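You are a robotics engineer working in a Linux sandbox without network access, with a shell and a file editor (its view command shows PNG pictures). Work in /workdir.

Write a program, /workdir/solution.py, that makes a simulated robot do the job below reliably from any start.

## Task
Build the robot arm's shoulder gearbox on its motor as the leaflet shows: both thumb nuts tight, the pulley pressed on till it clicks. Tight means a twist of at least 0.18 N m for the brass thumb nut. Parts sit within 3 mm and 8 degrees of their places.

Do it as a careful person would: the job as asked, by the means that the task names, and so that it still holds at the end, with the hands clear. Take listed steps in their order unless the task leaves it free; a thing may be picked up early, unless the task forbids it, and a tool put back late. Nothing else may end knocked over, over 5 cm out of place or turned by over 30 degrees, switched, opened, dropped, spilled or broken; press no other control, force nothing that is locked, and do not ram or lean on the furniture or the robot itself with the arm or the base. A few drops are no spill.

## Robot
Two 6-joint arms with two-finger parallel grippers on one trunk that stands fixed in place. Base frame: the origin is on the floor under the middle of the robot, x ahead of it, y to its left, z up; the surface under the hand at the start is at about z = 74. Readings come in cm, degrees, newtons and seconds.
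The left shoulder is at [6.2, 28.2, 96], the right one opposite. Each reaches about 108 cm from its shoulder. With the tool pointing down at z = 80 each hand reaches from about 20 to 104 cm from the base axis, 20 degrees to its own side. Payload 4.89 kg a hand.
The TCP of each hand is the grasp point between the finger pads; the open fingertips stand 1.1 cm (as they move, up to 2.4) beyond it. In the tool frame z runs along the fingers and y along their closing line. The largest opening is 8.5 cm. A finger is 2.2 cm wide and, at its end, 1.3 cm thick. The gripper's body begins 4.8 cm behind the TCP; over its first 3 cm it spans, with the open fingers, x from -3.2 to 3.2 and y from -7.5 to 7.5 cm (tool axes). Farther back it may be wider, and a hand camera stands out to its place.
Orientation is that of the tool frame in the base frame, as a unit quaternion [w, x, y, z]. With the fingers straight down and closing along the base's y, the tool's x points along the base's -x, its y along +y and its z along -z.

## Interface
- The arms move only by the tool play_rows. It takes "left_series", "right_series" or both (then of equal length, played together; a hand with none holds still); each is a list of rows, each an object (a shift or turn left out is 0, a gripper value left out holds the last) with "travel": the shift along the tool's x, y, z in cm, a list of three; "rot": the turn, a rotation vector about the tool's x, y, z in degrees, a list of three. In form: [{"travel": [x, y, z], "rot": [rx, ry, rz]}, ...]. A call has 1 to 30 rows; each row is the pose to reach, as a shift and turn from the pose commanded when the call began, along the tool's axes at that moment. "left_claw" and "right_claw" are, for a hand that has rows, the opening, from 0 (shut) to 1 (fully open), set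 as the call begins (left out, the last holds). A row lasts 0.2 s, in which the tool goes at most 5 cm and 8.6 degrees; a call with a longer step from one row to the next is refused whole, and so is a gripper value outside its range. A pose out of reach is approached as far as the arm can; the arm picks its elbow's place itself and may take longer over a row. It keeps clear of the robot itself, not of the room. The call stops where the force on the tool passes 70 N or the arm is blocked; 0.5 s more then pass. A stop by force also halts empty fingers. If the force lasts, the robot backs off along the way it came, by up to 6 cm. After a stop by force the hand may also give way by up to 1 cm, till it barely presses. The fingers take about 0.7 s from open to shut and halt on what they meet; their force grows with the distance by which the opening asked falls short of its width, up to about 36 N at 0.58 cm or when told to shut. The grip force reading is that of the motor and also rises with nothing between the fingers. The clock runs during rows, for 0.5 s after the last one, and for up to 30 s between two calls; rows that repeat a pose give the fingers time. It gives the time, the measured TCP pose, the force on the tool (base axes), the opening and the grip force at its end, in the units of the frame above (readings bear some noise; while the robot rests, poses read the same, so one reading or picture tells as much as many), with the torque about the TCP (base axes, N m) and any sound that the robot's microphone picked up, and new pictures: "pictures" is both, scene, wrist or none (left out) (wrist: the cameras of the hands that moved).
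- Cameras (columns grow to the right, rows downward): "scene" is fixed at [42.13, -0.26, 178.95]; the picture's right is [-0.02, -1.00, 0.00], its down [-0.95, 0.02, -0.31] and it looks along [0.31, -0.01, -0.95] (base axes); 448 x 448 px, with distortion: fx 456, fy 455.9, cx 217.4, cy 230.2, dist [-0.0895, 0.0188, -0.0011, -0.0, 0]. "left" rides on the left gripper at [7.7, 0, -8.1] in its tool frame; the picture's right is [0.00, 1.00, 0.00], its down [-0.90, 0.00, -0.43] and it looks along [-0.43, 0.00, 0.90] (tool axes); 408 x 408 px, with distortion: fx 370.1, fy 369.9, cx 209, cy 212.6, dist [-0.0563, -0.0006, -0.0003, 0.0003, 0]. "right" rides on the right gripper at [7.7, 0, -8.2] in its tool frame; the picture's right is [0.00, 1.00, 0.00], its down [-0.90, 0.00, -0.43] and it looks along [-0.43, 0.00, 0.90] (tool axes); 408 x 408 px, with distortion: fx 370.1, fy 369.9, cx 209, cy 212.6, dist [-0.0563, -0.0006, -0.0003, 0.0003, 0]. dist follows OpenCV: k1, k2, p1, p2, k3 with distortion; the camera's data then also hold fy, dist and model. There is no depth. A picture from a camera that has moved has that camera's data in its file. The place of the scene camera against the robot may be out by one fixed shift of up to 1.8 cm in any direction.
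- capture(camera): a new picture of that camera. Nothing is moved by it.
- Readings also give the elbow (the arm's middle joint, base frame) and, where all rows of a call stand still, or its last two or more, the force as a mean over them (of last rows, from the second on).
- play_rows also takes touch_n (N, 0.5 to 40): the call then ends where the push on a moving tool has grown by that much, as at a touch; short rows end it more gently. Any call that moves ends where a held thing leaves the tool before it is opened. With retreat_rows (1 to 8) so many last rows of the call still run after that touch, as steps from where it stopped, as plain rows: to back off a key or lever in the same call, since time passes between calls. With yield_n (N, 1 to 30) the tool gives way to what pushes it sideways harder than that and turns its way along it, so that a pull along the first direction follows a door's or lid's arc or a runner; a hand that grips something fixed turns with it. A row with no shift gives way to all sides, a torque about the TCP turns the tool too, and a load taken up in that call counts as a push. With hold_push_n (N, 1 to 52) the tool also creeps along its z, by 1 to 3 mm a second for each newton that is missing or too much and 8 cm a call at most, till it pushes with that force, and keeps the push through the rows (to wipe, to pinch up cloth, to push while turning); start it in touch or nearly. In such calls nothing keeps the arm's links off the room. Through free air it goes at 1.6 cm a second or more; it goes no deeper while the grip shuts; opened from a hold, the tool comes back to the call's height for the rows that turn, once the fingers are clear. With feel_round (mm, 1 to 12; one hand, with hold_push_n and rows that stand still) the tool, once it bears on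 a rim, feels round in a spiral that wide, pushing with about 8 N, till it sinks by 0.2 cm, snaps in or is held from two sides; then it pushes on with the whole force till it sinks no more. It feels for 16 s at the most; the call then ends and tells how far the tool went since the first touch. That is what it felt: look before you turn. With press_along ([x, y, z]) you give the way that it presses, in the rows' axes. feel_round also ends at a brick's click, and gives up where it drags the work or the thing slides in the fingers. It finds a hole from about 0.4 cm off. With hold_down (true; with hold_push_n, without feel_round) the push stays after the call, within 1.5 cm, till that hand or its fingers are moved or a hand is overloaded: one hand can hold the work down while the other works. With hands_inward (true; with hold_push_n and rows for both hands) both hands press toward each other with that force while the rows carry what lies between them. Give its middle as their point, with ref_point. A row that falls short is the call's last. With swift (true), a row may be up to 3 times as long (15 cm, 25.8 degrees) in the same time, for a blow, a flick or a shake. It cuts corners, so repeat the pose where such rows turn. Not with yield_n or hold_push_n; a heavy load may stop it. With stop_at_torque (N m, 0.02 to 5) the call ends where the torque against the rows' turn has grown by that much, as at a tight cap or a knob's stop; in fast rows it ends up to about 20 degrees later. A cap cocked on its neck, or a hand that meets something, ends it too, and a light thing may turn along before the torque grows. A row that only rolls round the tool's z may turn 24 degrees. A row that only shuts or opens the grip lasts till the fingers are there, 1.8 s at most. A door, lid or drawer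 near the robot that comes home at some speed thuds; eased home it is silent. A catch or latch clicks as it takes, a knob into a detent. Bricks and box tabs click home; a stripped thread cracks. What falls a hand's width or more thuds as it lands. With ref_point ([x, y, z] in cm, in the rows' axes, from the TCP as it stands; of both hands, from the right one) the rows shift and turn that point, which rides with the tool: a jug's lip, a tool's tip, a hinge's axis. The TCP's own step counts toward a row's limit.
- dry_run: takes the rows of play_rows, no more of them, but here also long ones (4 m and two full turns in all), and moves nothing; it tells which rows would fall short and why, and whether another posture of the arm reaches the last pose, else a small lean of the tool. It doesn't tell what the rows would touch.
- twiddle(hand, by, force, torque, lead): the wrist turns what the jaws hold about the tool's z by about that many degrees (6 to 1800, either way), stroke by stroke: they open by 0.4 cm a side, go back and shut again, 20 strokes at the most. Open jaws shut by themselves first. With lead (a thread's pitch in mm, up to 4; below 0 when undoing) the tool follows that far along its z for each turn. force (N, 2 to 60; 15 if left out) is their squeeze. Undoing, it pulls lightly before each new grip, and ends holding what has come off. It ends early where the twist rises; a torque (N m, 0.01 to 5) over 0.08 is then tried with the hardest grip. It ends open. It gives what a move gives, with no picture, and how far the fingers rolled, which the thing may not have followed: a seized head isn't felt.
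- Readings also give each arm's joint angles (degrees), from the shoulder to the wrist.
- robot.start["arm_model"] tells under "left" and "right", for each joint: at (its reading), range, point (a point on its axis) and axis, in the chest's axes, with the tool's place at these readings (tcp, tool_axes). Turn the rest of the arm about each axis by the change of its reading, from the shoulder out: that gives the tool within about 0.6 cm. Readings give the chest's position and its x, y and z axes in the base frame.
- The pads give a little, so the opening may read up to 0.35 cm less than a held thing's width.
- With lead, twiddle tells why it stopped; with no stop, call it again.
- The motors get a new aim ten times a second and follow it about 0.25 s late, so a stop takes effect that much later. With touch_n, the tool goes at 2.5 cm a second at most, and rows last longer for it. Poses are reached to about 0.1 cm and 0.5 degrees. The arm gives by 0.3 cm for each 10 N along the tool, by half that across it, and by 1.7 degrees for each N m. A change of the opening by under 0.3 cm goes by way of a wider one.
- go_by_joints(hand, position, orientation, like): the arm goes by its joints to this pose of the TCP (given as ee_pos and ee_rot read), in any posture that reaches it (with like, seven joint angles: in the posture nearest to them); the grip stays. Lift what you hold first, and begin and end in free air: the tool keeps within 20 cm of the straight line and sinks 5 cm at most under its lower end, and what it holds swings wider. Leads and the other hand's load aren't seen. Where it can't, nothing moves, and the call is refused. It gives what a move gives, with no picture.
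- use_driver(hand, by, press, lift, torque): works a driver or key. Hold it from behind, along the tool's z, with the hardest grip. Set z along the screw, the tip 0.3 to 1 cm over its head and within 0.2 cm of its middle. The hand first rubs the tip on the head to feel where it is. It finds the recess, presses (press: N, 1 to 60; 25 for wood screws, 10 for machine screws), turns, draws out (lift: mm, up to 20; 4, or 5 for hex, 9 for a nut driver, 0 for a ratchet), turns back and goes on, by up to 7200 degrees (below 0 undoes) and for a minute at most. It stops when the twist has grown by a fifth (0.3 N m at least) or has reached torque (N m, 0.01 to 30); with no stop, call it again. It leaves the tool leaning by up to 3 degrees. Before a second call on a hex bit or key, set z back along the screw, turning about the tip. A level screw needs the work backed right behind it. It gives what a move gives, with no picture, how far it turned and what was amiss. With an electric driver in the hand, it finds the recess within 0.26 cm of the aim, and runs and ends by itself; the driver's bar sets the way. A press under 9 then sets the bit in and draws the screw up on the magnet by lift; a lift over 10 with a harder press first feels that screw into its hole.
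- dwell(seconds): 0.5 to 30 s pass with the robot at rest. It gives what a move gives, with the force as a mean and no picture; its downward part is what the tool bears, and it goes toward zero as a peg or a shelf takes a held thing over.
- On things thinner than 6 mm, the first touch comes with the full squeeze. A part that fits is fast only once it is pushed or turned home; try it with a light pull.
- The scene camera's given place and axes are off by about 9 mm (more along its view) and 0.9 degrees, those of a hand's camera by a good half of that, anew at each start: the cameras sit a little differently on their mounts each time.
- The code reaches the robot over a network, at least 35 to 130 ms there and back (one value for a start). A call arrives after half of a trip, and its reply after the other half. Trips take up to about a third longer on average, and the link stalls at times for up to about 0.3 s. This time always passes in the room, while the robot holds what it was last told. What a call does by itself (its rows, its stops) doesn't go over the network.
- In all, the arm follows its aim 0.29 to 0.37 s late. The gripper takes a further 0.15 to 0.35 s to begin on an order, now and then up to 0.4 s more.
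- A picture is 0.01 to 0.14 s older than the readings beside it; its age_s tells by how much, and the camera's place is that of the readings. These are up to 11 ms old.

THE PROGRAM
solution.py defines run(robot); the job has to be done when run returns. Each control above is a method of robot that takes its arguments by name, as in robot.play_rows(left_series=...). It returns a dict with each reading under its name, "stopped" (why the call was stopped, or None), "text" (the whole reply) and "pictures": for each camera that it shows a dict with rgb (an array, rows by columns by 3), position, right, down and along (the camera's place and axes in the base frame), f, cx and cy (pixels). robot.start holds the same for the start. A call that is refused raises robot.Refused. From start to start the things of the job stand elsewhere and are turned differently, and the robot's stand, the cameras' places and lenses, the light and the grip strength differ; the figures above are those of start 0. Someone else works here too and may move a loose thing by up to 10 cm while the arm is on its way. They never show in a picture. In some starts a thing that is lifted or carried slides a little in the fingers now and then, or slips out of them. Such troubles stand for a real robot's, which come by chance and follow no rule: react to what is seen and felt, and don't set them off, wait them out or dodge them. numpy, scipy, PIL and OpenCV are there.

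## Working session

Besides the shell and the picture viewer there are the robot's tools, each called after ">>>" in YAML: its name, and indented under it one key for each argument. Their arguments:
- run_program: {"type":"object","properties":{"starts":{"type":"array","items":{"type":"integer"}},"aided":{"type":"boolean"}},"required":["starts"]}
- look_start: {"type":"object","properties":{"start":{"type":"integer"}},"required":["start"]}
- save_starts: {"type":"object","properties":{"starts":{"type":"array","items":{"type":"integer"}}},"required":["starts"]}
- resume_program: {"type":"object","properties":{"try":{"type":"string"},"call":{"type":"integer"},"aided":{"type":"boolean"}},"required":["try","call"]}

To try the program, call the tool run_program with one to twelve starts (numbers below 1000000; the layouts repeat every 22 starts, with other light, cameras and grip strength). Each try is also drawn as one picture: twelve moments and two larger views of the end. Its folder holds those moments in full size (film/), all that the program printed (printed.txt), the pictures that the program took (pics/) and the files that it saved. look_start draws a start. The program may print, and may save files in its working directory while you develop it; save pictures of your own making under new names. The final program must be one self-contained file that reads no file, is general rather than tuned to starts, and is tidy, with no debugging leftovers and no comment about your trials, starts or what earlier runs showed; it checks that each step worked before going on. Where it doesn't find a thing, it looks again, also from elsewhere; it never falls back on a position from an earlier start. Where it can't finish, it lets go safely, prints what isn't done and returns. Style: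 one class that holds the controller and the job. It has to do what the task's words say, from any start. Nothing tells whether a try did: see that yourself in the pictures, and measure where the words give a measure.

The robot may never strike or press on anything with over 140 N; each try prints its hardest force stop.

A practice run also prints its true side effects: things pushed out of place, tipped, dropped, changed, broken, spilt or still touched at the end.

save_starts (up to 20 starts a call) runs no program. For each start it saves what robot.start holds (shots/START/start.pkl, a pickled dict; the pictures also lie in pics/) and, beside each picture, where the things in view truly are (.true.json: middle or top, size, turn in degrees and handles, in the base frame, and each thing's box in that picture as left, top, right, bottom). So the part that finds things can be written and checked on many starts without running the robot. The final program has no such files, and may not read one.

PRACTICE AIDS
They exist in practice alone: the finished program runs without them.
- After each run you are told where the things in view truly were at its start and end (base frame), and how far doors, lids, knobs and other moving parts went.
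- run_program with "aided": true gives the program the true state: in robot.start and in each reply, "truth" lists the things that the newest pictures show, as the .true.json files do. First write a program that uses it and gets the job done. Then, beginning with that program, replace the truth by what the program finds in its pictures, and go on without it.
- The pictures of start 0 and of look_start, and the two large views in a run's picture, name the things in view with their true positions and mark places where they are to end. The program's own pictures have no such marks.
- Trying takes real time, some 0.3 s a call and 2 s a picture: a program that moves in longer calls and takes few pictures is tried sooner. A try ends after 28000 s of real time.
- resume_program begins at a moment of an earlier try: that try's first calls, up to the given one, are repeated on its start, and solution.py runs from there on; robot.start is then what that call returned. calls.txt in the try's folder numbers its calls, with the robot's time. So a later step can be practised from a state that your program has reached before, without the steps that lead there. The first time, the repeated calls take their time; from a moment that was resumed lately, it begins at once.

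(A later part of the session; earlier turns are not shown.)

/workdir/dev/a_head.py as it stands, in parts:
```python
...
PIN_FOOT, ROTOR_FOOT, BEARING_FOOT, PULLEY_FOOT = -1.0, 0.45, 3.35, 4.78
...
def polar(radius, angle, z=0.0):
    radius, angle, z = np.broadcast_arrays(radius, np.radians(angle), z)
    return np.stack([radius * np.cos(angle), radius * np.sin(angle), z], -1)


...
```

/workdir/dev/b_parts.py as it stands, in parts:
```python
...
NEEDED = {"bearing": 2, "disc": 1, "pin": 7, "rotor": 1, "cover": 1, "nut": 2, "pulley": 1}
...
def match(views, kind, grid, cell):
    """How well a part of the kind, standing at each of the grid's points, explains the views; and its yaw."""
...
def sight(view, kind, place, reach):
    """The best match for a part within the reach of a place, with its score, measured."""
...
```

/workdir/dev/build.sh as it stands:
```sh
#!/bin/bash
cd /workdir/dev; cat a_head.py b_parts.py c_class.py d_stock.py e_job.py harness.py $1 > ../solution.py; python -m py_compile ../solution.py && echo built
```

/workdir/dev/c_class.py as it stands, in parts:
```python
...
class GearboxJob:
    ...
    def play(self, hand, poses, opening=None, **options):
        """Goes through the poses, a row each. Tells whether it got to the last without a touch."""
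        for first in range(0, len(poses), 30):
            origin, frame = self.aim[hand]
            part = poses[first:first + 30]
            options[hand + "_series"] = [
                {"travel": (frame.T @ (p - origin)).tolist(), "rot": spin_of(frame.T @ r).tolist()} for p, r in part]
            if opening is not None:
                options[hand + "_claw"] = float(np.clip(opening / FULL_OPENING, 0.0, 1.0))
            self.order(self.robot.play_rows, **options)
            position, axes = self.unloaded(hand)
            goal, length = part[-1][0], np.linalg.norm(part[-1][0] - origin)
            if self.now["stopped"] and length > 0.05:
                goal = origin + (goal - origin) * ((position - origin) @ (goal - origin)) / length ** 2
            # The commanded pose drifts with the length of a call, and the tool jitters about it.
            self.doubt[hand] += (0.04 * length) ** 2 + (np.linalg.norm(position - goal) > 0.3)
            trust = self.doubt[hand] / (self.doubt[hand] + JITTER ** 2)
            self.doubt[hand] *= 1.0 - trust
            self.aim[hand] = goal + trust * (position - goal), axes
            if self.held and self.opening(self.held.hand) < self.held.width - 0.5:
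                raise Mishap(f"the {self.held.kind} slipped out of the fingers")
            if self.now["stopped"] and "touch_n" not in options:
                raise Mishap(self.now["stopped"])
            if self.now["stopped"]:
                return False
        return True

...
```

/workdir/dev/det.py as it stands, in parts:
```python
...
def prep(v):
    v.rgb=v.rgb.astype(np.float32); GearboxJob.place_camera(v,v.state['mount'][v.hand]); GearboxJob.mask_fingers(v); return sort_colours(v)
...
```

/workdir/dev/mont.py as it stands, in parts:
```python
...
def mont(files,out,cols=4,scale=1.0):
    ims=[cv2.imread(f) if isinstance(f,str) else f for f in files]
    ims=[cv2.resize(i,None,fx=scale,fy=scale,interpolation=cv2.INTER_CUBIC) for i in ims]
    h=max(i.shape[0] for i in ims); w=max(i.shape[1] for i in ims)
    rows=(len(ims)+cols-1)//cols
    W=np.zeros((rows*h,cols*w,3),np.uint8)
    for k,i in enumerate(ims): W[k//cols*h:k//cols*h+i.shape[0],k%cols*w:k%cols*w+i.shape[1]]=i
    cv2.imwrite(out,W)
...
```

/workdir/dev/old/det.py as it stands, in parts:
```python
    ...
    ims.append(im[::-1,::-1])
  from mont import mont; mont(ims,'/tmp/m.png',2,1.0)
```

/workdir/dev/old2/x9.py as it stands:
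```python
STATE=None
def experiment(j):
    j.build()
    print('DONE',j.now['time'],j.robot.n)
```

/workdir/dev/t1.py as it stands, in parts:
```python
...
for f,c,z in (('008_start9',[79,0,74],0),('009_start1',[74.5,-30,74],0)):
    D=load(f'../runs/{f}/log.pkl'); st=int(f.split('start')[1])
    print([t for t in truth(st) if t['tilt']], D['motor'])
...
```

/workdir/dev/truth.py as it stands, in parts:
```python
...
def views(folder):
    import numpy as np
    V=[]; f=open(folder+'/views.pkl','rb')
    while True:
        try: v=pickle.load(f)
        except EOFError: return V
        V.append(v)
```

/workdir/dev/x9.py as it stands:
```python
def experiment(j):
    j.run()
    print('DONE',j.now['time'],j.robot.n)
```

```bash
cd /workdir/dev && ./build.sh x9.py && cat > t10.py <<'E'
exec(open('det.py').read())
R={}; A=[]; E=[]
for folder in sorted(glob.glob('../runs/020_start*')):
    V={v.n:v for v in views(folder)}; L=open(folder+'/out.txt').read().split('\n'); first=None; k=0
    for l in L:
        m=re.match(r'(inspect|in hand) (\d+) (\w+)',l)
        if l.startswith('gripped'): first=None
        if not m: continue
        v=prep(V[int(m.group(2))]); kind=m.group(3); M=v.state['motor']
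        if m.group(1)=='inspect':
            on=lambda r=0,a=0,z=0: M.place+polar(r,M.yaw+a,z)
            nf=len(v.state['fitted'])
            seats={'bearing':[on(.3) if nf==0 else on(z=BEARING_FOOT)],'disc':[on(.3)],'pin':[on(3.2,h*360/7,-1) for h in range(7)],'rotor':[on(z=ROTOR_FOOT)],'cover':[on(z=2.4)],'nut':[on(5.8,a,3.0) for a in (0,180)],'pulley':[on(z=PULLEY_FOOT)]}[kind]
            seat=min(seats,key=lambda s:np.linalg.norm((s-v.tcp)[:2]))
            s=sight(v,kind,seat,0.8); R.setdefault(kind+str(nf if kind in('bearing','disc') else ''),[]).append((round(float(s.score),2),round(float(np.linalg.norm(s.place-seat)),2)))
            # the seat of the next part, still empty
            nxt={0:('disc',on(.3)),1:('pin',on(3.2,0,-1)),2:('pin',on(3.2,3*360/7,-1)),7:('pin',on(3.2,6*360/7,-1)),8:('rotor',on(z=ROTOR_FOOT)),9:('cover',on(z=2.4)),10:('nut',on(5.8,0,3.0)),12:('bearing',on(z=BEARING_FOOT)),13:('pulley',on(z=PULLEY_FOOT))}.get(nf)
            if nxt and not (kind=='disc' and nf==9): 
                s=sight(v,*nxt,0.8); R.setdefault('EMPTY '+nxt[0],[]).append((round(float(s.score),2),round(float(np.linalg.norm(s.place-nxt[1])),2)))
        else:
            s=sight(v,kind,v.state['foot'],0.7); s.shift=(s.place-v.state['foot'])@v.tool
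            if first is None: first=s
            else:
                d=np.linalg.norm(s.shift-first.shift); plain=s.score>0.75*first.score and s.share>0.25
                A.append((kind,plain,round(float(d),2)))
for k,v in R.items(): print(k,sorted(v)[:5] if 'EMPTY' not in k else sorted(v)[-5:],'max off',max(a[1] for a in v))
for k in NEEDED: print(k,sum(a[1] for a in A if a[0]==k),sum(1 for a in A if a[0]==k),sorted(a[2] for a in A if a[0]==k and a[1])[-4:])
E
python t10.py
```

```text
built
bearing0 [(0.95, 0.03), (0.96, 0.04), (0.97, 0.08), (0.97, 0.09), (0.98, 0.04)] max off 0.09
EMPTY disc [(0.0, 0.71), (0.0, 0.76), (0.0, 0.76), (0.0, 0.78), (0.01, 0.56)] max off 0.78
disc1 [(0.9, 0.09), (0.9, 0.11), (0.91, 0.04), (0.91, 0.04), (0.91, 0.05)] max off 0.15
EMPTY pin [(0.01, 0.57), (0.03, 0.53), (0.08, 0.88), (0.13, 0.76), (0.31, 0.73)] max off 1.3
pin [(1.0, 0.01), (1.0, 0.01), (1.0, 0.01), (1.0, 0.02), (1.0, 0.02)] max off 0.12
EMPTY rotor [(0.0, 0.84), (0.0, 0.85), (0.0, 0.86), (0.0, 0.87), (0.0, 0.96)] max off 0.96
disc9 [(0.82, 0.05), (0.82, 0.07), (0.82, 0.12), (0.83, 0.0), (0.86, 0.05)] max off 0.13
rotor [(0.87, 0.02), (0.88, 0.01), (0.88, 0.02), (0.88, 0.03), (0.88, 0.03)] max off 0.04
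EMPTY cover [(0.16, 0.73), (0.17, 0.46), (0.17, 0.6), (0.18, 0.83), (0.18, 0.87)] max off 0.87
cover [(0.74, 0.08), (0.75, 0.05), (0.78, 0.01), (0.78, 0.06), (0.79, 0.13)] max off 0.13
EMPTY nut [(0.0, 0.76), (0.0, 0.79), (0.0, 0.82), (0.0, 0.84), (0.0, 0.88)] max off 0.88
nut [(1.0, 0.01), (1.0, 0.02), (1.0, 0.03), (1.0, 0.03), (1.0, 0.03)] max off 0.08
EMPTY bearing [(0.0, 0.55), (0.0, 0.55), (0.0, 0.58), (0.0, 0.85), (0.0, 0.86)] max off 0.86
bearing13 [(0.55, 0.04), (0.59, 0.05), (0.62, 0.02), (0.62, 0.04), (0.62, 0.06)] max off 0.09
EMPTY pulley [(0.23, 0.71), (0.25, 0.77), (0.26, 0.57), (0.26, 0.67), (0.28, 0.79)] max off 0.79
pulley [(0.15, 0.81), (0.55, 0.03), (0.55, 0.04), (0.55, 0.07), (0.59, 0.04)] max off 0.81
bearing 13 14 [0.03, 0.05, 0.08, 0.09]
disc 1 8 [0.0]
pin 15 54 [0.1, 0.11, 0.11, 0.14]
rotor 6 6 [0.02, 0.02, 0.03, 0.03]
cover 6 6 [0.07, 0.07, 0.08, 0.08]
nut 5 12 [0.02, 0.02, 0.1, 0.12]
pulley 2 6 [0.02, 0.02]
```

>>> run_program:
  starts: [4,5,8,10,12,13,16,21,25,31]

```text
start 4: the program ran to its end; ended at 1288 s after 595 calls; force stops 0; side effects: none; picture: runs/022_start4/film.png
truly, at the start (base frame, cm): steel bearing middle [70.0, 16.2, 74.6], turned -122.0 degrees; steel bearing middle [85.5, 6.7, 74.6], turned 28.0 degrees; orange lobed disc middle [77.6, 18.6, 74.6], turned -101.0 degrees; steel ring pin middle [65.8, -20.4, 75.7], turned 52.0 degrees; steel ring pin middle [68.5, -13.0, 75.7], turned 90.0 degrees; steel ring pin middle [92.7, -9.3, 75.7], turned 119.0 degrees; steel ring pin middle [64.8, -12.0, 75.7], turned -123.0 degrees; steel ring pin middle [65.1, -8.2, 75.7], turned -79.0 degrees; steel ring pin middle [82.3, -28.1, 75.7], turned -129.0 degrees; steel ring pin middle [64.8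, -30.0, 75.7], turned -115.0 degrees; teal output rotor middle [77.4, 27.0, 76.8], turned 156.0 degrees; white gearbox cover middle [67.8, 2.5, 74.8], turned 70.0 degrees; brass thumb nut middle [90.6, -38.3, 74.7], turned 118.0 degrees; brass thumb nut middle [91.1, 1.6, 74.7], turned -179.0 degrees; white timing pulley middle [92.8, -27.9, 74.9], turned 43.0 degrees; shoulder motor middle [81.0, -5.0, 79.3], turned -90.0 degrees
truly, at the end (base frame, cm): steel bearing middle [81.0, -5.0, 84.4], turned 87.0 degrees; steel ring pin middle [77.9, -4.3, 81.1], turned -113.0 degrees; teal output rotor middle [81.0, -5.0, 83.5], turned 153.0 degrees; white gearbox cover middle [81.0, -5.0, 83.7], turned 90.0 degrees; brass thumb nut middle [81.0, -10.8, 84.1], turned 109.0 degrees; brass thumb nut middle [81.0, 0.8, 84.1], turned -155.0 degrees; white timing pulley middle [81.0, -5.0, 86.1], turned 30.0 degrees
The gearbox is built: both nuts are tight and the pulley has clicked.

start 5: the program ran to its end; ended at 1141 s after 647 calls; force stops 0; side effects: none; picture: runs/022_start5/film.png
truly, at the start (base frame, cm): steel bearing middle [79.0, -11.5, 74.6], turned -4.0 degrees; steel bearing middle [91.3, -11.0, 74.6], turned -155.0 degrees; orange lobed disc middle [70.7, 31.0, 74.6], turned 28.0 degrees; steel ring pin middle [87.5, -19.9, 75.7], turned 91.0 degrees; steel ring pin middle [71.9, 5.5, 75.7], turned -161.0 degrees; steel ring pin middle [65.3, -4.4, 75.7], turned -68.0 degrees; steel ring pin middle [66.8, -33.2, 75.7], turned -104.0 degrees; steel ring pin middle [68.1, 1.0, 75.7], turned 151.0 degrees; steel ring pin middle [72.8, -4.2, 75.7], turned -139.0 degrees; steel ring pin middle [95.5, -5.1, 75.7],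 turned 125.0 degrees; teal output rotor middle [79.7, 15.7, 76.8], turned -18.0 degrees; white gearbox cover middle [91.3, 19.2, 74.8], turned -120.0 degrees; brass thumb nut middle [89.4, -28.3, 74.7], turned -157.0 degrees; brass thumb nut middle [70.0, 13.1, 74.7], turned 102.0 degrees; white timing pulley middle [61.8, -11.2, 74.9], turned -20.0 degrees; shoulder motor middle [81.0, 0.0, 79.3], turned -90.0 degrees
truly, at the end (base frame, cm): steel bearing middle [79.0, -11.5, 74.6], turned -4.0 degrees; orange lobed disc middle [81.0, -0.3, 81.0], turned -31.0 degrees; steel ring pin middle [84.1, 0.7, 81.1], turned -179.0 degrees; steel ring pin middle [81.0, -3.2, 81.1], turned 129.0 degrees; steel ring pin middle [79.6, 2.9, 81.1], turned -7.0 degrees; steel ring pin middle [77.9, 0.7, 81.1], turned -73.0 degrees; steel ring pin middle [82.4, 2.9, 81.1], turned 90.0 degrees; steel ring pin middle [83.5, -2.0, 81.1], turned -120.0 degrees; steel ring pin middle [78.5, -2.0, 81.1], turned 65.0 degrees; teal output rotor middle [81.0, 0.0, 83.5], turned -30.0 degrees; white gearbox cover middle [88.0, 13.0, 75.3], turned -91.0 degrees; brass thumb nut middle [89.4, -28.3, 74.7], turned -157.0 degrees; brass thumb nut middle [70.0, 13.1, 74.7], turned 102.0 degrees; white timing pulley middle [61.8, -11.2, 74.9], turned -20.0 degrees
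Trouble: the cover slipped out of the fingers.
Trouble: the fingers met something beside the cover.
Trouble: the fingers met something beside the cover.
Trouble: the fingers met something beside the cover.
Trouble: the fingers met something beside the cover.
Trouble: the fingers met something beside the cover.
The gearbox is not finished, because the fingers met something beside the cover. Not fitted: 1 x bearing, 1 x cover, 2 x nut, 1 x pulley.

start 8: the program ran to its end; ended at 1298 s after 602 calls; force stops 0; side effects: none; picture: runs/022_start8/film.png
truly, at the start (base frame, cm): steel bearing middle [90.6, -12.0, 74.6], turned 166.0 degrees; steel bearing middle [70.2, 4.5, 74.6], turned -11.0 degrees; orange lobed disc middle [83.6, -20.5, 74.6], turned 67.0 degrees; steel ring pin middle [80.2, -39.0, 75.7], turned -66.0 degrees; steel ring pin middle [72.7, -11.8, 75.7], turned -125.0 degrees; steel ring pin middle [67.8, -10.5, 75.7], turned -163.0 degrees; steel ring pin middle [71.6, -1.4, 75.7], turned -153.0 degrees; steel ring pin middle [89.5, -6.0, 75.7], turned 124.0 degrees; steel ring pin middle [63.9, -26.1, 75.7], turned 107.0 degrees; steel ring pin middle [64.4, -30.5, 75.7], turned -56.0 degrees; teal output rotor middle [71.6, 28.7, 76.8], turned -89.0 degrees; white gearbox cover middle [79.5, 14.4, 74.8], turned -151.0 degrees; brass thumb nut middle [71.1, -42.4, 74.7], turned 119.0 degrees; brass thumb nut middle [65.8, -21.1, 74.7], turned 179.0 degrees; white timing pulley middle [90.3, -30.8, 74.9], turned 118.0 degrees; shoulder motor middle [81.0, -5.0, 79.3], turned -90.0 degrees
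truly, at the end (base frame, cm): steel bearing middle [81.0, -5.0, 84.4], turned -24.0 degrees; steel ring pin middle [78.5, -7.0, 81.1], turned 64.0 degrees; teal output rotor middle [81.0, -5.0, 83.5], turned -90.0 degrees; white gearbox cover middle [81.1, -5.0, 83.7], turned -90.0 degrees; brass thumb nut middle [81.0, -10.8, 84.1], turned 103.0 degrees; brass thumb nut middle [81.0, 0.8, 84.1], turned -172.0 degrees; white timing pulley middle [81.0, -5.0, 86.1], turned 150.0 degrees
Trouble: the nut slid in the fingers.
The gearbox is built: both nuts are tight and the pulley has clicked.

start 10: the program ran to its end; ended at 1441 s after 708 calls; force stops 0; side effects: none; picture: runs/022_start10/film.png
truly, at the start (base frame, cm): steel bearing middle [77.3, -1.7, 74.6], turned -5.0 degrees; steel bearing middle [73.9, 23.8, 74.6], turned 93.0 degrees; orange lobed disc middle [72.7, 15.1, 74.6], turned 48.0 degrees; steel ring pin middle [87.5, -10.1, 75.7], turned 28.0 degrees; steel ring pin middle [69.6, -4.0, 75.7], turned 22.0 degrees; steel ring pin middle [99.7, -16.4, 75.7], turned -94.0 degrees; steel ring pin middle [73.5, 6.0, 75.7], turned 112.0 degrees; steel ring pin middle [73.9, -6.7, 75.7], turned -106.0 degrees; steel ring pin middle [75.7, -26.7, 75.7], turned 160.0 degrees; steel ring pin middle [71.9, -0.2, 75.7], turned 68.0 degrees; teal output rotor middle [83.3, 26.9, 76.8], turned 45.0 degrees; white gearbox cover middle [93.5, 38.5, 74.8], turned 168.0 degrees; brass thumb nut middle [96.6, 12.0, 74.7], turned 169.0 degrees; brass thumb nut middle [69.9, -15.3, 74.7], turned 154.0 degrees; white timing pulley middle [90.4, -29.7, 74.9], turned -62.0 degrees; shoulder motor middle [86.0, 5.0, 79.3], turned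 -90.0 degrees
truly, at the end (base frame, cm): steel ring pin middle [82.8, 5.7, 81.1], turned -88.0 degrees; white gearbox cover middle [86.0, 4.9, 83.7], turned 90.0 degrees; brass thumb nut middle [86.0, 10.8, 84.1], turned -141.0 degrees; brass thumb nut middle [86.0, -0.8, 84.1], turned 148.0 degrees; white timing pulley middle [86.0, 5.0, 86.1], turned -30.0 degrees
Trouble: the pin slipped out of the fingers.
The gearbox is built: both nuts are tight and the pulley has clicked.

start 12: the program ran to its end; ended at 1466 s after 776 calls; force stops 0; side effects: none; picture: runs/022_start12/film.png
truly, at the start (base frame, cm): steel bearing middle [67.1, 19.9, 74.6], turned 163.0 degrees; steel bearing middle [71.9, 20.0, 74.6], turned -148.0 degrees; orange lobed disc middle [77.1, 47.8, 74.6], turned 39.0 degrees; steel ring pin middle [97.4, 3.6, 75.7], turned 96.0 degrees; steel ring pin middle [92.5, 5.6, 75.7], turned 17.0 degrees; steel ring pin middle [72.2, 11.5, 75.7], turned 56.0 degrees; steel ring pin middle [88.3, -3.2, 75.7], turned 167.0 degrees; steel ring pin middle [65.3, -0.3, 75.7], turned 152.0 degrees; steel ring pin middle [68.2, 24.4, 75.7], turned 123.0 degrees; steel ring pin middle [75.4, -16.5, 74.6], turned -169.0 degrees; teal output rotor middle [73.4, 33.2, 76.8], turned -8.0 degrees; white gearbox cover middle [87.8, 41.4, 74.8], turned -103.0 degrees; brass thumb nut middle [66.8, -13.6, 74.7], turned -8.0 degrees; brass thumb nut middle [82.5, -17.5, 74.7], turned 87.0 degrees; white timing pulley middle [92.4, 19.2, 74.9], turned 18.0 degrees; shoulder motor middle [81.0, 15.0, 79.3], turned -90.0 degrees
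truly, at the end (base frame, cm): steel ring pin middle [77.9, 15.7, 81.1], turned 146.0 degrees; white gearbox cover middle [81.1, 15.0, 83.7], turned -90.0 degrees; brass thumb nut middle [81.0, 9.2, 84.1], turned -31.0 degrees; brass thumb nut middle [81.0, 20.8, 84.1], turned 84.0 degrees; white timing pulley middle [81.0, 15.0, 86.1], turned 30.0 degrees
Trouble: the fingers missed the disc.
The gearbox is built: both nuts are tight and the pulley has clicked.

start 13: the program ran to its end; ended at 1334 s after 616 calls; force stops 0; side effects: none; picture: runs/022_start13/film.png
truly, at the start (base frame, cm): steel bearing middle [92.6, -10.2, 74.6], turned 105.0 degrees; steel bearing middle [66.7, 18.3, 74.6], turned -109.0 degrees; orange lobed disc middle [64.2, -9.1, 74.6], turned -86.0 degrees; steel ring pin middle [69.1, -32.9, 75.7], turned -176.0 degrees; steel ring pin middle [88.3, -31.9, 75.7], turned -89.0 degrees; steel ring pin middle [93.7, -16.5, 75.7], turned 121.0 degrees; steel ring pin middle [83.8, -16.4, 75.7], turned 97.0 degrees; steel ring pin middle [69.3, -18.2, 75.7], turned 139.0 degrees; steel ring pin middle [65.1, -3.9, 75.7], turned 63.0 degrees; steel ring pin middle [85.0, -33.4, 75.7], turned 63.0 degrees; teal output rotor middle [66.7, 24.6, 76.8], turned -117.0 degrees; white gearbox cover middle [82.8, 15.7, 74.8], turned 166.0 degrees; brass thumb nut middle [63.7, 7.0, 74.7], turned 150.0 degrees; brass thumb nut middle [92.6, -4.3, 74.7], turned 167.0 degrees; white timing pulley middle [86.2, -22.2, 74.9], turned 81.0 degrees; shoulder motor middle [81.0, 0.0, 79.3], turned -90.0 degrees
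truly, at the end (base frame, cm): steel bearing middle [81.0, 0.0, 84.4], turned 117.0 degrees; steel ring pin middle [78.5, -2.0, 81.1], turned 135.0 degrees; steel ring pin middle [77.9, 0.7, 81.1], turned 92.0 degrees; teal output rotor middle [81.0, 0.0, 83.5], turned -150.0 degrees; white gearbox cover middle [80.9, 0.0, 83.7], turned 90.0 degrees; brass thumb nut middle [81.0, -5.8, 84.1], turned 103.0 degrees; brass thumb nut middle [81.0, 5.8, 84.1], turned 136.0 degrees; white timing pulley middle [81.0, 0.0, 86.1], turned 90.0 degrees
The gearbox is built: both nuts are tight and the pulley has clicked.

start 16: the program ran to its end; ended at 1961 s after 964 calls; force stops 0; side effects: none; picture: runs/022_start16/film.png
truly, at the start (base frame, cm): steel bearing middle [90.3, 22.2, 74.6], turned 147.0 degrees; steel bearing middle [81.0, 25.1, 74.6], turned -88.0 degrees; orange lobed disc middle [71.8, 7.2, 74.6], turned -169.0 degrees; steel ring pin middle [86.5, -6.8, 75.7], turned -136.0 degrees; steel ring pin middle [98.0, -14.2, 75.7], turned -39.0 degrees; steel ring pin middle [78.9, 18.6, 75.7], turned -132.0 degrees; steel ring pin middle [70.8, -14.3, 75.7], turned 35.0 degrees; steel ring pin middle [93.4, -10.2, 75.7], turned 110.0 degrees; steel ring pin middle [70.6, -2.1, 75.7], turned 4.0 degrees; steel ring pin middle [90.2, -6.9, 75.7], turned -56.0 degrees; teal output rotor middle [78.7, 34.5, 76.8], turned -163.0 degrees; white gearbox cover middle [91.5, 35.7, 74.8], turned 161.0 degrees; brass thumb nut middle [77.5, -31.3, 74.7], turned -9.0 degrees; brass thumb nut middle [98.5, 5.6, 74.7], turned -172.0 degrees; white timing pulley middle [89.2, -17.5, 74.9], turned -3.0 degrees; shoulder motor middle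 [86.0, 5.0, 79.3], turned -90.0 degrees
truly, at the end (base frame, cm): steel ring pin middle [82.8, 5.7, 81.1], turned 15.0 degrees; white gearbox cover middle [86.0, 4.9, 83.7], turned 90.0 degrees; brass thumb nut middle [86.0, -0.8, 84.1], turned -34.0 degrees; brass thumb nut middle [86.0, 10.8, 84.1], turned -147.0 degrees; white timing pulley middle [86.0, 5.0, 86.1], turned 30.0 degrees
Trouble: the bearing slipped out of the fingers.
Trouble: the pin slipped out of the fingers.
Trouble: no pin is to be had.
Trouble: no pin is to be had.
Trouble: the fingers missed the cover.
Trouble: the nut slipped out of the fingers.
Trouble: the nut slipped out of the fingers.
The gearbox is built: both nuts are tight and the pulley has clicked.

start 21: the program ran to its end; ended at 1668 s after 678 calls; force stops 0; side effects: none; picture: runs/022_start21/film.png
truly, at the start (base frame, cm): steel bearing middle [91.1, 29.3, 74.6], turned -11.0 degrees; steel bearing middle [66.8, 17.7, 74.6], turned 50.0 degrees; orange lobed disc middle [78.1, 15.1, 74.6], turned -142.0 degrees; steel ring pin middle [95.0, -37.2, 75.7], turned 87.0 degrees; steel ring pin middle [87.7, -27.5, 75.7], turned 92.0 degrees; steel ring pin middle [81.2, -28.5, 75.7], turned -167.0 degrees; steel ring pin middle [68.3, -33.5, 75.7], turned -27.0 degrees; steel ring pin middle [80.9, -18.3, 75.7], turned -21.0 degrees; teal output rotor middle [96.5, 2.7, 76.8], turned -119.0 degrees; white gearbox cover middle [92.9, 14.6, 74.8], turned -88.0 degrees; brass thumb nut middle [94.6, -4.8, 74.7], turned 156.0 degrees; brass thumb nut middle [86.0, -17.8, 74.7], turned 157.0 degrees; white timing pulley middle [68.0, -13.0, 74.9], turned -170.0 degrees; shoulder motor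 middle [81.0, -5.0, 79.3], turned -90.0 degrees
truly, at the end (base frame, cm): steel bearing middle [91.1, 29.3, 74.6], turned -11.0 degrees; steel ring pin middle [77.9, -4.3, 81.1], turned -21.0 degrees; teal output rotor middle [81.0, -5.0, 83.5], turned -150.0 degrees; white gearbox cover middle [81.1, -5.0, 83.7], turned -90.0 degrees; brass thumb nut middle [81.0, 0.8, 84.1], turned 135.0 degrees; brass thumb nut middle [81.0, -10.8, 84.1], turned 135.0 degrees; white timing pulley middle [68.0, -13.0, 74.9], turned -170.0 degrees
Trouble: the pin slipped out of the fingers.
Trouble: stopped in row 3 (right hand): the held thing left the tool; the commanded pose is now the measured one.
Trouble: the fingers missed the rotor.
Trouble: the nut slipped out of the fingers.
The gearbox is not finished, because the nut could not be tightened. Not fitted: 1 x bearing, 1 x nut, 1 x pulley.

start 25: the program ran to its end; ended at 2039 s after 994 calls; force stops 0; side effects: none; picture: runs/022_start25/film.png
truly, at the start (base frame, cm): steel bearing middle [84.6, -4.3, 74.6], turned -96.0 degrees; steel bearing middle [88.6, 24.0, 74.6], turned -107.0 degrees; orange lobed disc middle [91.5, 8.7, 74.6], turned 32.0 degrees; steel ring pin middle [62.0, 2.3, 75.7], turned -4.0 degrees; steel ring pin middle [78.6, -10.0, 75.7], turned 71.0 degrees; steel ring pin middle [89.2, -12.3, 75.7], turned -138.0 degrees; steel ring pin middle [69.9, 6.0, 75.7], turned -13.0 degrees; steel ring pin middle [89.8, -5.0, 75.7], turned -78.0 degrees; steel ring pin middle [90.5, 17.8, 75.7], turned 175.0 degrees; steel ring pin middle [68.3, -1.8, 75.7], turned 89.0 degrees; teal output rotor middle [88.0, 29.7, 76.8], turned -73.0 degrees; white gearbox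 cover middle [72.6, 32.4, 74.8], turned 67.0 degrees; brass thumb nut middle [65.7, 10.5, 74.7], turned -156.0 degrees; brass thumb nut middle [63.7, -21.3, 74.7], turned -31.0 degrees; white timing pulley middle [90.4, -19.8, 74.9], turned -16.0 degrees; shoulder motor middle [81.0, 10.0, 79.3], turned -90.0 degrees
truly, at the end (base frame, cm): steel ring pin middle [77.9, 10.7, 81.1], turned 159.0 degrees; white gearbox cover middle [81.0, 10.0, 83.7], turned 91.0 degrees; brass thumb nut middle [81.0, 4.2, 84.1], turned 173.0 degrees; brass thumb nut middle [81.0, 15.8, 84.1], turned 91.0 degrees; white timing pulley middle [81.0, 10.0, 86.1], turned 90.0 degrees
Trouble: the pin slipped out of the fingers.
Trouble: the pin slipped out of the fingers.
Trouble: stopped in row 2 (left hand): the held thing left the tool; the commanded pose is now the measured one.
Trouble: the fingers missed the lying pin.
Trouble: the nut slipped out of the fingers.
Trouble: the bearing did not go into its seat.
Trouble: the pulley slipped out of the fingers.
The gearbox is built: both nuts are tight and the pulley has clicked.

start 31: the program ran to its end; ended at 1292 s after 733 calls; force stops 0; side effects: none; picture: runs/022_start31/film.png
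truly, at the start (base frame, cm): steel bearing middle [73.8, 34.3, 74.6], turned 73.0 degrees; steel bearing middle [69.2, 26.3, 74.6], turned 97.0 degrees; orange lobed disc middle [91.6, 29.2, 74.6], turned 171.0 degrees; steel ring pin middle [67.0, -1.5, 75.7], turned 62.0 degrees; steel ring pin middle [81.5, -16.9, 75.7], turned 121.0 degrees; steel ring pin middle [87.1, -1.7, 75.7], turned 99.0 degrees; steel ring pin middle [76.6, 2.1, 74.8], turned -94.0 degrees; steel ring pin middle [76.7, 11.9, 75.7], turned 24.0 degrees; steel ring pin middle [73.4, 2.1, 75.7], turned 130.0 degrees; steel ring pin middle [87.4, -11.1, 75.7], turned 95.0 degrees; teal output rotor middle [71.2, 16.5, 76.8], turned 41.0 degrees; white gearbox cover middle [86.7, 44.2, 74.8], turned 49.0 degrees; brass thumb nut middle [98.4, 20.7, 74.7], turned -155.0 degrees; brass thumb nut middle [98.5, 9.4, 74.7], turned -62.0 degrees; white timing pulley middle [72.1, -7.1, 74.9], turned -168.0 degrees; shoulder motor middle [86.0, 15.0, 79.3], turned -90.0 degrees
truly, at the end (base frame, cm): steel bearing middle [73.8, 34.3, 74.6], turned 73.0 degrees; steel bearing middle [86.0, 14.7, 81.0], turned 9.0 degrees; orange lobed disc middle [86.0, 14.7, 81.0], turned 91.0 degrees; steel ring pin middle [87.4, 17.9, 81.1], turned 12.0 degrees; steel ring pin middle [89.1, 15.7, 81.1], turned 91.0 degrees; steel ring pin middle [84.6, 17.9, 81.1], turned 149.0 degrees; steel ring pin middle [82.9, 15.7, 81.1], turned -118.0 degrees; steel ring pin middle [74.7, 16.2, 74.6], turned -53.0 degrees; steel ring pin middle [86.0, 11.8, 81.1], turned -120.0 degrees; steel ring pin middle [88.5, 13.0, 81.1], turned 130.0 degrees; teal output rotor middle [71.2, 16.5, 76.8], turned 41.0 degrees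; white gearbox cover middle [86.7, 44.2, 74.8], turned 49.0 degrees; brass thumb nut middle [98.4, 20.7, 74.7], turned -155.0 degrees; brass thumb nut middle [98.5, 9.4, 74.7], turned -62.0 degrees; white timing pulley middle [72.1, -7.1, 74.9], turned -168.0 degrees
Trouble: the pin slipped out of the fingers.
Trouble: stopped in row 2 (left hand): the held thing left the tool; the commanded pose is now the measured one.
Trouble: no pin is to be had.
Trouble: no pin is to be had.
Trouble: no pin is to be had.
Trouble: no pin is to be had.
Trouble: no pin is to be had.
Trouble: no pin is to be had.
The gearbox is not finished, because no pin is to be had. Not fitted: 1 x bearing, 1 x pin, 1 x rotor, 1 x cover, 2 x nut, 1 x pulley.
```

```bash
cd /workdir/dev; for s in 5 8 10 16 21 25 31; do echo "=== $s"; grep -E -B3 -A1 "^Trouble: (the .* slipped|the .* slid|stopped)" ../runs/022_start$s/out.txt | grep -E "^(pick|gripped|Trouble|   #|in hand)" | sed 's/the commanded pose is now the measured one//; s/play_rows //' | cut -c1-200; done
```

```text
=== 5
in hand 430 cover [91.28 19.24 73.97] [-0.11 -0.01  0.  ] 60.04 0.85 0.44
gripped 431 3.3 [-0.03 -0.    3.19]
   #433 t=703.4 l {} pos=[84.48, 6.51, 93.17] F=[-0.5, 0.7, -0.5] w=0.01 | heard: thud stopped in row 9 (left hand): the held thing left the tool; 
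Trouble: the cover slipped out of the fingers.
=== 8
in hand 494 nut [ 65.8  -21.14  73.97] [-0.24  0.19  0.  ] 0.0 0.82 0.15
gripped 495 2.77 [0.02 0.   2.76]
in hand 499 nut [81.    0.65 86.51] [-0.03  0.02  0.  ] -0.0 0.85 0.35
Trouble: the nut slid in the fingers.
   #506 t=992.5 r {'touch_n': 3.0} pos=[69.02, -2.91, 76.72] F=[-0.4, 0.4, 1.0] w=2.73 | stopped in row 3 (right hand): TOUCH
=== 10
in hand 375 pin [90.53 -8.94 73.96] [0.01 0.03 0.  ] -0.0 0.69 0.28
gripped 376 1.2 [ 0.   -0.    4.94]
   #378 t=579.0 r {} pos=[85.51, -0.96, 93.43] F=[-0.3, -0.2, 0.3] w=0.0 | heard: thud stopped in row 8 (right hand): the held thing left the tool; 
Trouble: the pin slipped out of the fingers.
=== 16
in hand 87 bearing [80.98 25.17 73.98] [-0.01 -0.01  0.  ] -0.0 0.52 0.78
gripped 88 1.97 [ 0.04 -0.    2.97]
   #90 t=162.9 l {} pos=[84.16, 11.85, 93.76] F=[0.2, 0.4, 0.6] w=0.01 | heard: thud stopped in row 10 (left hand): the held thing left the tool; 
Trouble: the bearing slipped out of the fingers.
pick 308 508.3 pin [90.19 -6.92 73.98] left 1 [-30. -20.   0.] 1.05
gripped 317 1.19 [ 1.19 -0.    4.95]
   #318 t=522.9 l {} pos=[89.96, -6.6, 91.54] F=[1.2, 0.0, -0.4] w=0.0 | stopped in row 7 (left hand): the held thing left the tool; 
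Trouble: the pin slipped out of the fingers.
pick 753 1444.8 nut [98.46  5.58 73.98] left 1 [-40. -20.  -0.] 0.41
gripped 762 2.72 [ 0.7  -0.    2.91]
   #763 t=1459.6 l {} pos=[97.9, 5.87, 90.84] F=[0.4, 0.7, -0.7] w=0.0 | stopped in row 8 (left hand): the held thing left the tool; 
Trouble: the nut slipped out of the fingers.
pick 791 1521.6 nut [98.48  5.71 73.98] left 1 [-40. -20.  -0.] 0.34
gripped 800 2.76 [ 0.6  -0.    2.89]
   #801 t=1536.5 l {} pos=[97.72, 6.13, 93.53] F=[-0.1, -0.7, 0.2] w=0.01 | heard: thud stopped in row 8 (left hand): the held thing left the tool; 
Trouble: the nut slipped out of the fingers.
=== 21
pick 264 431.3 pin [ 95.02 -37.15  73.95] right 0 [-10.   0.   0.] 5.97
in hand 271 pin [ 95.02 -37.16  73.95] [0.08 0.06 0.  ] -0.0 0.69 0.38
Trouble: the pin slipped out of the fingers.
   #273 t=443.6 r {} pos=[94.97, -37.15, 80.97] F=[0.0, -0.8, 0.0] w=0.03 | stopped in row 3 (right hand): the held thing left the tool; 
Trouble: stopped in row 3 (right hand): the held thing left the tool; .
gripped 602 2.81 [ 0.64 -0.    3.01]
   #604 t=1158.3 r {} pos=[92.58, -15.12, 93.49] F=[0.3, -0.8, -0.6] w=2.45 | heard: thud
   #605 t=1159.5 r {} pos=[92.61, -15.06, 91.9] F=[-0.2, 1.0, 0.5] w=0.0 | stopped in row 3 (right hand): the held thing left the tool; 
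Trouble: the nut slipped out of the fingers.
=== 25
in hand 211 pin [90.47 17.82 73.98] [ 0.04 -0.06  0.  ] -0.0 0.9 0.31
gripped 212 1.19 [-0.05  0.    4.82]
   #214 t=346.9 l {} pos=[84.7, 14.4, 93.57] F=[0.2, 0.3, -0.2] w=0.02 | heard: thud stopped in row 9 (left hand): the held thing left the tool; 
Trouble: the pin slipped out of the fingers.
pick 352 569.7 pin [89.75 -4.95 73.98] left 1 [-20. -20.   0.] 3.02
Trouble: the pin slipped out of the fingers.
   #362 t=582.7 l {} pos=[89.36, -4.87, 80.99] F=[0.1, 0.1, 0.4] w=0.02 | stopped in row 2 (left hand): the held thing left the tool; 
Trouble: stopped in row 2 (left hand): the held thing left the tool; .
in hand 766 nut [ 63.8  -21.23  73.98] [-0.16  0.14  0.  ] 0.0 0.8 0.15
gripped 767 2.73 [-0.02 -0.    2.92]
   #768 t=1445.0 l {} pos=[63.68, -21.37, 93.55] F=[-0.7, 0.0, 0.5] w=0.01 | stopped in row 8 (left hand): the held thing left the tool; 
Trouble: the nut slipped out of the fingers.
pick 907 1876.4 pulley [ 90.4  -19.84  73.98] right 2 [10.  0.  0.] 4.16
gripped 914 4.18 [-0.05 -0.    2.69]
   #916 t=1893.6 r {} pos=[74.69, -4.24, 93.25] F=[-0.1, -0.9, -1.2] w=0.0 | heard: thud stopped in row 14 (right hand): the held thing left the tool; 
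Trouble: the pulley slipped out of the fingers.
=== 31
pick 227 393.4 pin [76.74 11.94 73.99] left 0 [-10.   0.   0.] 2.67
in hand 234 pin [76.73 11.97 73.99] [ 0.04 -0.05  0.  ] 0.0 0.97 0.38
Trouble: the pin slipped out of the fingers.
   #236 t=405.3 l {} pos=[76.68, 11.93, 80.9] F=[-0.2, 0.9, -0.3] w=0.0 | stopped in row 2 (left hand): the held thing left the tool; 
Trouble: stopped in row 2 (left hand): the held thing left the tool; .
```

```bash
cd /workdir/dev && cat > digest.py <<'E'
import sys,re,glob
for f in sorted(glob.glob(sys.argv[1]+'/out.txt'),key=lambda f:int(f.split('start')[1].split('/')[0])):
    print('=====',f)
    for l in open(f):
        l=re.sub(r'\s{2,}',' ',l.rstrip()).replace('the commanded pose is now the measured one','').replace('play_rows ','')
        if len(sys.argv)<3:
            if l.startswith(('locate','gripped','in hand','inspect','release','lowered','drive','motor','pick','FITTED')): continue
            if l.startswith(' #') and (l.endswith(('TOUCH','|')) or 'fingers rolled' in l): continue
        if l.startswith('stock'): l=l[:l.index('[')]+str(l.count('(\''))+(' lying' if 'lying' in l else '')
        print(l[:330])
E
python digest.py ../runs/022_start21 all | tail -42; python digest.py ../runs/022_start31 all | sed -n '/^pick 227/,$p' | grep -v -E "^(in hand|gripped|lowered|release|inspect| #)" | head -50
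```

```text
in hand 568 nut [ 86. -17.6 73.95] [-0.02 0.03 0. ] 0.0 0.83 0.44
gripped 569 2.75 [ 0.06 -0. 2.68]
in hand 573 nut [ 80.78 -10.84 86.51] [-0.16 0.03 0. ] 0.0 0.84 0.23
 #579 t=960.1 r {'touch_n': 6.0} pos=[81.02, -10.82, 86.71] F=[1.0, -0.2, -0.7] w=2.75 | stopped in row 3 (right hand): TOUCH
lowered 579 nut [ 0.01 -0.03 -0.07] [ 1. -0.2 -0.7] [-0.11 -0.34 0.11]
 #580 t=1027.1 twiddle r {'hand': 'right', 'by': 1440, 'lead': 1.25, 'torque': 0.3} pos=[80.97, -10.77, 86.43] F=[0.2, 0.8, -0.5] w=4.13 | fingers rolled: 1040.0 strokes: 7
 #582 t=1092.3 twiddle r {'hand': 'right', 'by': 1440, 'lead': 1.25, 'torque': 0.3} pos=[80.91, -10.85, 86.15] F=[0.4, 0.0, -0.3] w=4.13 | fingers rolled: 900.0 strokes: 6
 #584 t=1129.2 twiddle r {'hand': 'right', 'by': 1440, 'lead': 1.25, 'torque': 0.3} pos=[80.99, -10.8, 86.11] F=[0.0, -0.3, 0.6] w=4.18 | fingers rolled: 226.0 strokes: 4 stopped: the twist at the wrist rose to the torque asked for
release 584 nut [ 80.93 -10.82 83.43]
inspect 589 nut [ 80.96 -10.79 83.35] [-0.02 -0.03 0. ] 0.0 1.0 0.96
FITTED nut 12 1135.4
locate 593 nut [94.49 -4.79 73.95] [0.17 0.01 0. ] 0.0 1.0 1.0
pick 593 1140.2 nut [94.66 -4.78 73.95] right 1 [ 40. -20. 0.] 0.93
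gripped 602 2.81 [ 0.64 -0. 3.01]
 #604 t=1158.3 r {} pos=[92.58, -15.12, 93.49] F=[0.3, -0.8, -0.6] w=2.45 | heard: thud
 #605 t=1159.5 r {} pos=[92.61, -15.06, 91.9] F=[-0.2, 1.0, 0.5] w=0.0 | stopped in row 3 (right hand): the held thing left the tool; 
Trouble: the nut slipped out of the fingers.
survey 628 0.0 set() 3 [('pin', [115.5, 25.5], 0.77)]
stock 628 set() 3
locate 633 nut [ 92.24 -11.54 73.95] [-0.02 0.05 0. ] -0.0 1.0 1.0
pick 633 1219.7 nut [ 92.22 -11.49 73.95] right 0 [20. 0. 0.] 1.17
in hand 640 nut [ 92.24 -11.56 73.95] [-0.15 -0.04 0. ] -0.0 0.89 0.44
gripped 641 2.68 [0.03 0. 2.88]
in hand 645 nut [80.91 0.86 86.54] [-0.24 -0.19 0. ] 0.0 0.92 0.21
 #650 t=1245.3 r {'touch_n': 6.0} pos=[81.04, 0.9, 87.46] F=[0.2, 0.0, 1.3] w=2.68 | stopped in row 3 (right hand): TOUCH
 #651 t=1251.7 r {'hold_push_n': 6.0, 'feel_round': 2.0} pos=[80.92, 0.7, 86.18] F=[0.7, -0.7, 1.3] w=2.68 | the right tool went since the first touch: [-0.17, -0.2, -1.3] stopped in row 3 (right hand): it sank and bears again, or is held from two sides; 
lowered 651 nut [-0.13 -0.1 -0.8 ] [ 0.7 -0.7 1.3] [30.49 -0.34 0.38]
 #652 t=1318.2 twiddle r {'hand': 'right', 'by': 1440, 'lead': 1.25, 'torque': 0.3} pos=[81.03, 0.76, 86.18] F=[0.5, -0.9, -0.6] w=4.11 | fingers rolled: 1060.0 strokes: 7
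 #654 t=1382.7 twiddle r {'hand': 'right', 'by': 1440, 'lead': 1.25, 'torque': 0.3} pos=[81.03, 0.79, 86.77] F=[0.4, 0.4, -0.6] w=2.5 | fingers rolled: 900.0 strokes: 6
 #655 t=1384.1 r {'touch_n': 5.0} pos=[81.1, 0.82, 86.73] F=[0.8, -0.1, 0.4] w=2.5 | stopped in row 3 (right hand): TOUCH
 #656 t=1446.3 twiddle r {'hand': 'right', 'by': 1440, 'lead': 1.25, 'torque': 0.3} pos=[81.05, 0.66, 86.8] F=[0.5, -0.2, 0.1] w=2.5 | fingers rolled: 900.0 strokes: 6
 #657 t=1447.6 r {'touch_n': 5.0} pos=[81.01, 0.72, 86.72] F=[-0.1, -1.2, 1.3] w=2.5 | stopped in row 2 (right hand): TOUCH
 #658 t=1510.8 twiddle r {'hand': 'right', 'by': 1440, 'lead': 1.25, 'torque': 0.3} pos=[81.05, 0.72, 86.79] F=[0.2, -0.1, -0.2] w=2.5 | fingers rolled: 900.0 strokes: 6
 #660 t=1513.2 r {'touch_n': 5.0} pos=[81.09, 0.74, 86.74] F=[0.3, -0.2, 1.0] w=2.5 | stopped in row 3 (right hand): TOUCH
 #661 t=1575.2 twiddle r {'hand': 'right', 'by': 1440, 'lead': 1.25, 'torque': 0.3} pos=[81.04, 0.81, 86.79] F=[0.2, 0.0, -0.2] w=2.5 | fingers rolled: 900.0 strokes: 6
 #663 t=1577.6 r {'touch_n': 5.0} pos=[81.04, 0.8, 86.71] F=[-0.2, -0.2, 1.0] w=2.5 | stopped in row 2 (right hand): TOUCH
 #664 t=1640.5 twiddle r {'hand': 'right', 'by': 1440, 'lead': 1.25, 'torque': 0.3} pos=[81.06, 0.84, 86.8] F=[-0.5, -0.4, -0.4] w=2.5 | fingers rolled: 900.0 strokes: 6
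 #665 t=1641.8 r {'touch_n': 5.0} pos=[81.03, 0.79, 86.71] F=[-0.3, 0.7, 1.7] w=2.5 | stopped in row 2 (right hand): TOUCH
The gearbox is not finished, because the nut could not be tightened. Not fitted: 1 x bearing, 1 x nut, 1 x pulley.
 #674 t=1659.5 r {'touch_n': 3.0} pos=[69.05, -3.03, 76.41] F=[-0.6, 0.2, 0.4] w=2.5 | stopped in row 3 (right hand): TOUCH
release 674 nut [69.01 -3.03 73.53]
DONE 1667.6 678
pick 227 393.4 pin [76.74 11.94 73.99] left 0 [-10. 0. 0.] 2.67
Trouble: the pin slipped out of the fingers.
Trouble: stopped in row 2 (left hand): the held thing left the tool; .
survey 265 0.0 {'bearing', 'pin'} 8 [('lying pin', [74.8, 16.2], 0.81), ('pin', [67.0, -1.5], 0.97), ('lying pin', [75.1, 2.3], 0.5), ('pin', [103.3, -42.6], 0.78), ('pin', [82.3, -42.3], 0.78), ('pin', [74.2, 1.8], 0.77), ('pin', [74.0, 17.1], 0.77)]
locate 270 lying pin [74.76 16.2 73.99] [ 0.04 -0.01 0. ] 37.9 0.98 0.66
locate 275 pin [66.96 -1.5 73.99] [0.07 0. 0. ] 0.0 0.97 1.0
locate 280 lying pin [75.06 2.25 73.99] [ 0.33 -0.01 0. ] -2.68 0.56 0.38
locate 284 bearing [73.75 34.25 73.99] [-0.02 -0.01 0. ] 0.0 0.98 1.0
stock 284 set() 12 lying
locate 288 pin [67.03 -1.49 73.99] [0.02 0.02 0. ] -0.0 0.93 1.0
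pick 288 515.1 pin [67.05 -1.48 73.99] left 0 [-30. 0. 0.] 5.97
FITTED pin 4 552.7
locate 318 pin [87.06 -1.8 73.99] [-0.02 0.08 0. ] 0.0 1.0 1.0
pick 318 559.0 pin [87.03 -1.71 73.99] left 1 [-20. -10. 0.] 2.23
locate 339 pin [73.95 8.94 73.99] [-0. 0.04 0. ] 0.0 1.0 1.0
pick 339 591.7 pin [73.95 8.98 73.99] left 0 [-20. 0. 0.] 3.71
FITTED pin 5 627.7
locate 369 pin [ 87.51 -11.1 73.99] [-0.1 0.04 0. ] 0.0 1.0 1.0
pick 369 634.8 pin [ 87.41 -11.06 73.99] left 1 [-30. -20. 0.] 4.12
locate 391 pin [74.03 9. 73.99] [0.04 0.04 0. ] -0.0 1.0 1.0
pick 391 669.5 pin [74.07 9.05 73.99] left 0 [-20. 0. 0.] 3.71
FITTED pin 6 706.1
locate 421 pin [ 81.51 -16.8 73.99] [-0.05 -0. 0. ] -0.0 1.0 1.0
pick 421 711.8 pin [ 81.46 -16.8 73.99] left 1 [-40. -10. -0.] 5.84
locate 442 pin [74.05 9.03 73.99] [0.05 0.1 0. ] -0.0 1.0 1.0
pick 442 745.2 pin [74.09 9.12 73.99] left 0 [-20. 0. 0.] 3.7
FITTED pin 7 781.8
locate 472 lying pin [75.39 2.24 73.99] [ 0.56 -0.08 0. ] 175.16 0.64 0.5
pick 472 787.0 lying pin [75.95 2.17 73.99] left 2 [-94.84 0. 0. ] 0.28
locate 492 lying pin [72.54 7.52 73.99] [-0.18 -0.01 0. ] 75.65 0.99 0.75
pick 492 818.9 lying pin [72.35 7.51 73.99] left 0 [ 75.65 -40. -0. ] 0.88
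locate 513 pin [74.03 9.03 73.99] [-0.06 0.01 0. ] -0.0 1.0 1.0
pick 513 858.2 pin [73.96 9.04 73.99] left 0 [-20. 0. 0.] 3.67
FITTED pin 8 893.2
Trouble: no pin is to be had.
survey 568 0.0 {'bearing', 'pin'} 5 [('lying pin', [74.9, 16.2], 0.62), ('pin', [103.3, -42.4], 0.78), ('pin', [82.0, -42.3], 0.78), ('pin', [74.0, 17.1], 0.77)]
locate 573 lying pin [74.91 16.2 73.99] [-0.16 0.03 0. ] 39.12 0.99 0.59
locate 577 bearing [73.73 34.24 73.99] [0.02 0. 0. ] 0.0 0.96 1.0
stock 577 set() 7 lying
Trouble: no pin is to be had.
survey 606 0.0 {'bearing', 'pin'} 5 [('lying pin', [74.8, 16.2], 0.6), ('pin', [103.6, -42.6], 0.79), ('pin', [82.4, -42.3], 0.78), ('pin', [74.0, 17.1], 0.77)]
locate 611 lying pin [74.76 16.2 73.99] [ 0.04 -0.01 0. ] 37.8 0.98 0.69
locate 615 bearing [73.75 34.24 73.99] [-0.02 0.04 0. ] -0.0 0.97 1.0
stock 615 set() 7 lying
Trouble: no pin is to be had.
survey 644 0.0 {'bearing', 'pin'} 5 [('lying pin', [74.8, 16.2], 0.82), ('pin', [83.0, -42.3], 0.78), ('pin', [103.1, -42.4], 0.78), ('pin', [74.0, 17.3], 0.77)]
locate 649 lying pin [74.76 16.2 73.99] [0.03 0.01 0. ] 39.04 0.99 0.66
locate 653 bearing [73.72 34.27 73.99] [ 0.03 -0.01 0. ] -0.0 0.97 1.0
stock 653 set() 7 lying
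Trouble: no pin is to be had.
```

```bash
cd /workdir/dev && python digest.py ../runs/022_start5 all | sed -n '/^pick.*cover/,$p' | head -30; cat > t11.py <<'E'
exec(open('det.py').read())
ims=[]
for a in sys.argv[1:]:
    f,n=a.split(':'); V=views(f'../runs/{f}'); n=int(n)
    v=min(V,key=lambda v:abs(v.n-n)); im=np.ascontiguousarray(v.rgb[...,::-1]); cv2.putText(im,f'{f} {v.n}',(5,15),0,0.5,(0,255,255),1); ims.append(im)
mont(ims,'/tmp/m.png',min(3,len(ims)),1.2)
E
```

```text
pick 423 685.4 cover [91.26 19.17 73.97] left 0 [-10. 0. 0.] 4.44
in hand 430 cover [91.28 19.24 73.97] [-0.11 -0.01 0. ] 60.04 0.85 0.44
gripped 431 3.3 [-0.03 -0. 3.19]
 #433 t=703.4 l {} pos=[84.48, 6.51, 93.17] F=[-0.5, 0.7, -0.5] w=0.01 | heard: thud stopped in row 9 (left hand): the held thing left the tool; 
Trouble: the cover slipped out of the fingers.
inspect 437 cover [81. 0. 82.77] [0.07 0.59 0. ] 91.83 0.22 0.24
inspect 439 cover [81. 0. 82.77] [0.29 0.65 0. ] 88.08 0.21 0.28
inspect 441 cover [81. 0. 82.77] [0.59 0.45 0. ] 88.32 0.17 0.26
survey 462 0.0 {'pulley'} 4 [('pulley', [61.8, -11.2], 0.6), ('lying pin', [76.1, -14.1], 0.46), ('lying pin', [116.7, 48.6], 0.46)]
locate 465 pulley [ 61.8 -11.25 73.97] [-0.01 0.06 0. ] 39.92 0.84 0.94
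stock 465 set() 5
locate 470 cover [87.9 12.9 73.97] [ 0.04 -0.12 0. ] 89.68 0.91 0.51
pick 470 778.3 cover [87.94 12.79 73.97] left 0 [-10. 0. 0.] 1.38
 #475 t=786.3 l {'touch_n': 5.0} pos=[87.87, 12.79, 77.51] F=[-0.4, -0.2, 0.3] w=4.38 | stopped in row 3 (left hand): TOUCH
Trouble: the fingers met something beside the cover.
inspect 479 cover [81. 0. 82.77] [ 0.39 -0.27 0. ] 73.23 0.23 0.25
inspect 481 cover [81. 0. 82.77] [0.29 0.64 0. ] 88.18 0.21 0.29
inspect 483 cover [81. 0. 82.77] [0.59 0.49 0. ] 87.84 0.16 0.25
survey 504 0.0 {'pulley'} 4 [('pulley', [61.8, -11.2], 0.59)]
locate 507 pulley [ 61.8 -11.25 73.97] [-0.01 0.05 0. ] 39.89 0.85 0.95
stock 507 set() 5
locate 512 cover [87.9 12.9 73.97] [ 0.05 -0.14 0. ] 89.74 0.9 0.47
pick 512 865.8 cover [87.95 12.76 73.97] left 0 [-10. 0. 0.] 1.36
 #517 t=874.4 l {'touch_n': 5.0} pos=[88.0, 12.72, 77.51] F=[-0.3, 0.1, 1.5] w=4.48 | stopped in row 3 (left hand): TOUCH
Trouble: the fingers met something beside the cover.
inspect 521 cover [81. 0. 82.77] [ 0.62 -0.29 0. ] 72.92 0.25 0.24
inspect 523 cover [81. 0. 82.77] [0.24 0.58 0. ] 88.55 0.24 0.19
inspect 525 cover [81. 0. 82.77] [0.54 0.56 0. ] 88.38 0.16 0.28
survey 546 0.0 {'pulley'} 4 [('pulley', [61.8, -11.2], 0.6)]
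locate 549 pulley [ 61.8 -11.25 73.97] [-0.03 0.05 0. ] 39.99 0.84 0.9
```

```bash
cd /workdir/dev && python t11.py 022_start5:470 022_start5:437 022_start21:633 022_start21:640 022_start21:645 022_start31:573
```

```text
(no output)
```

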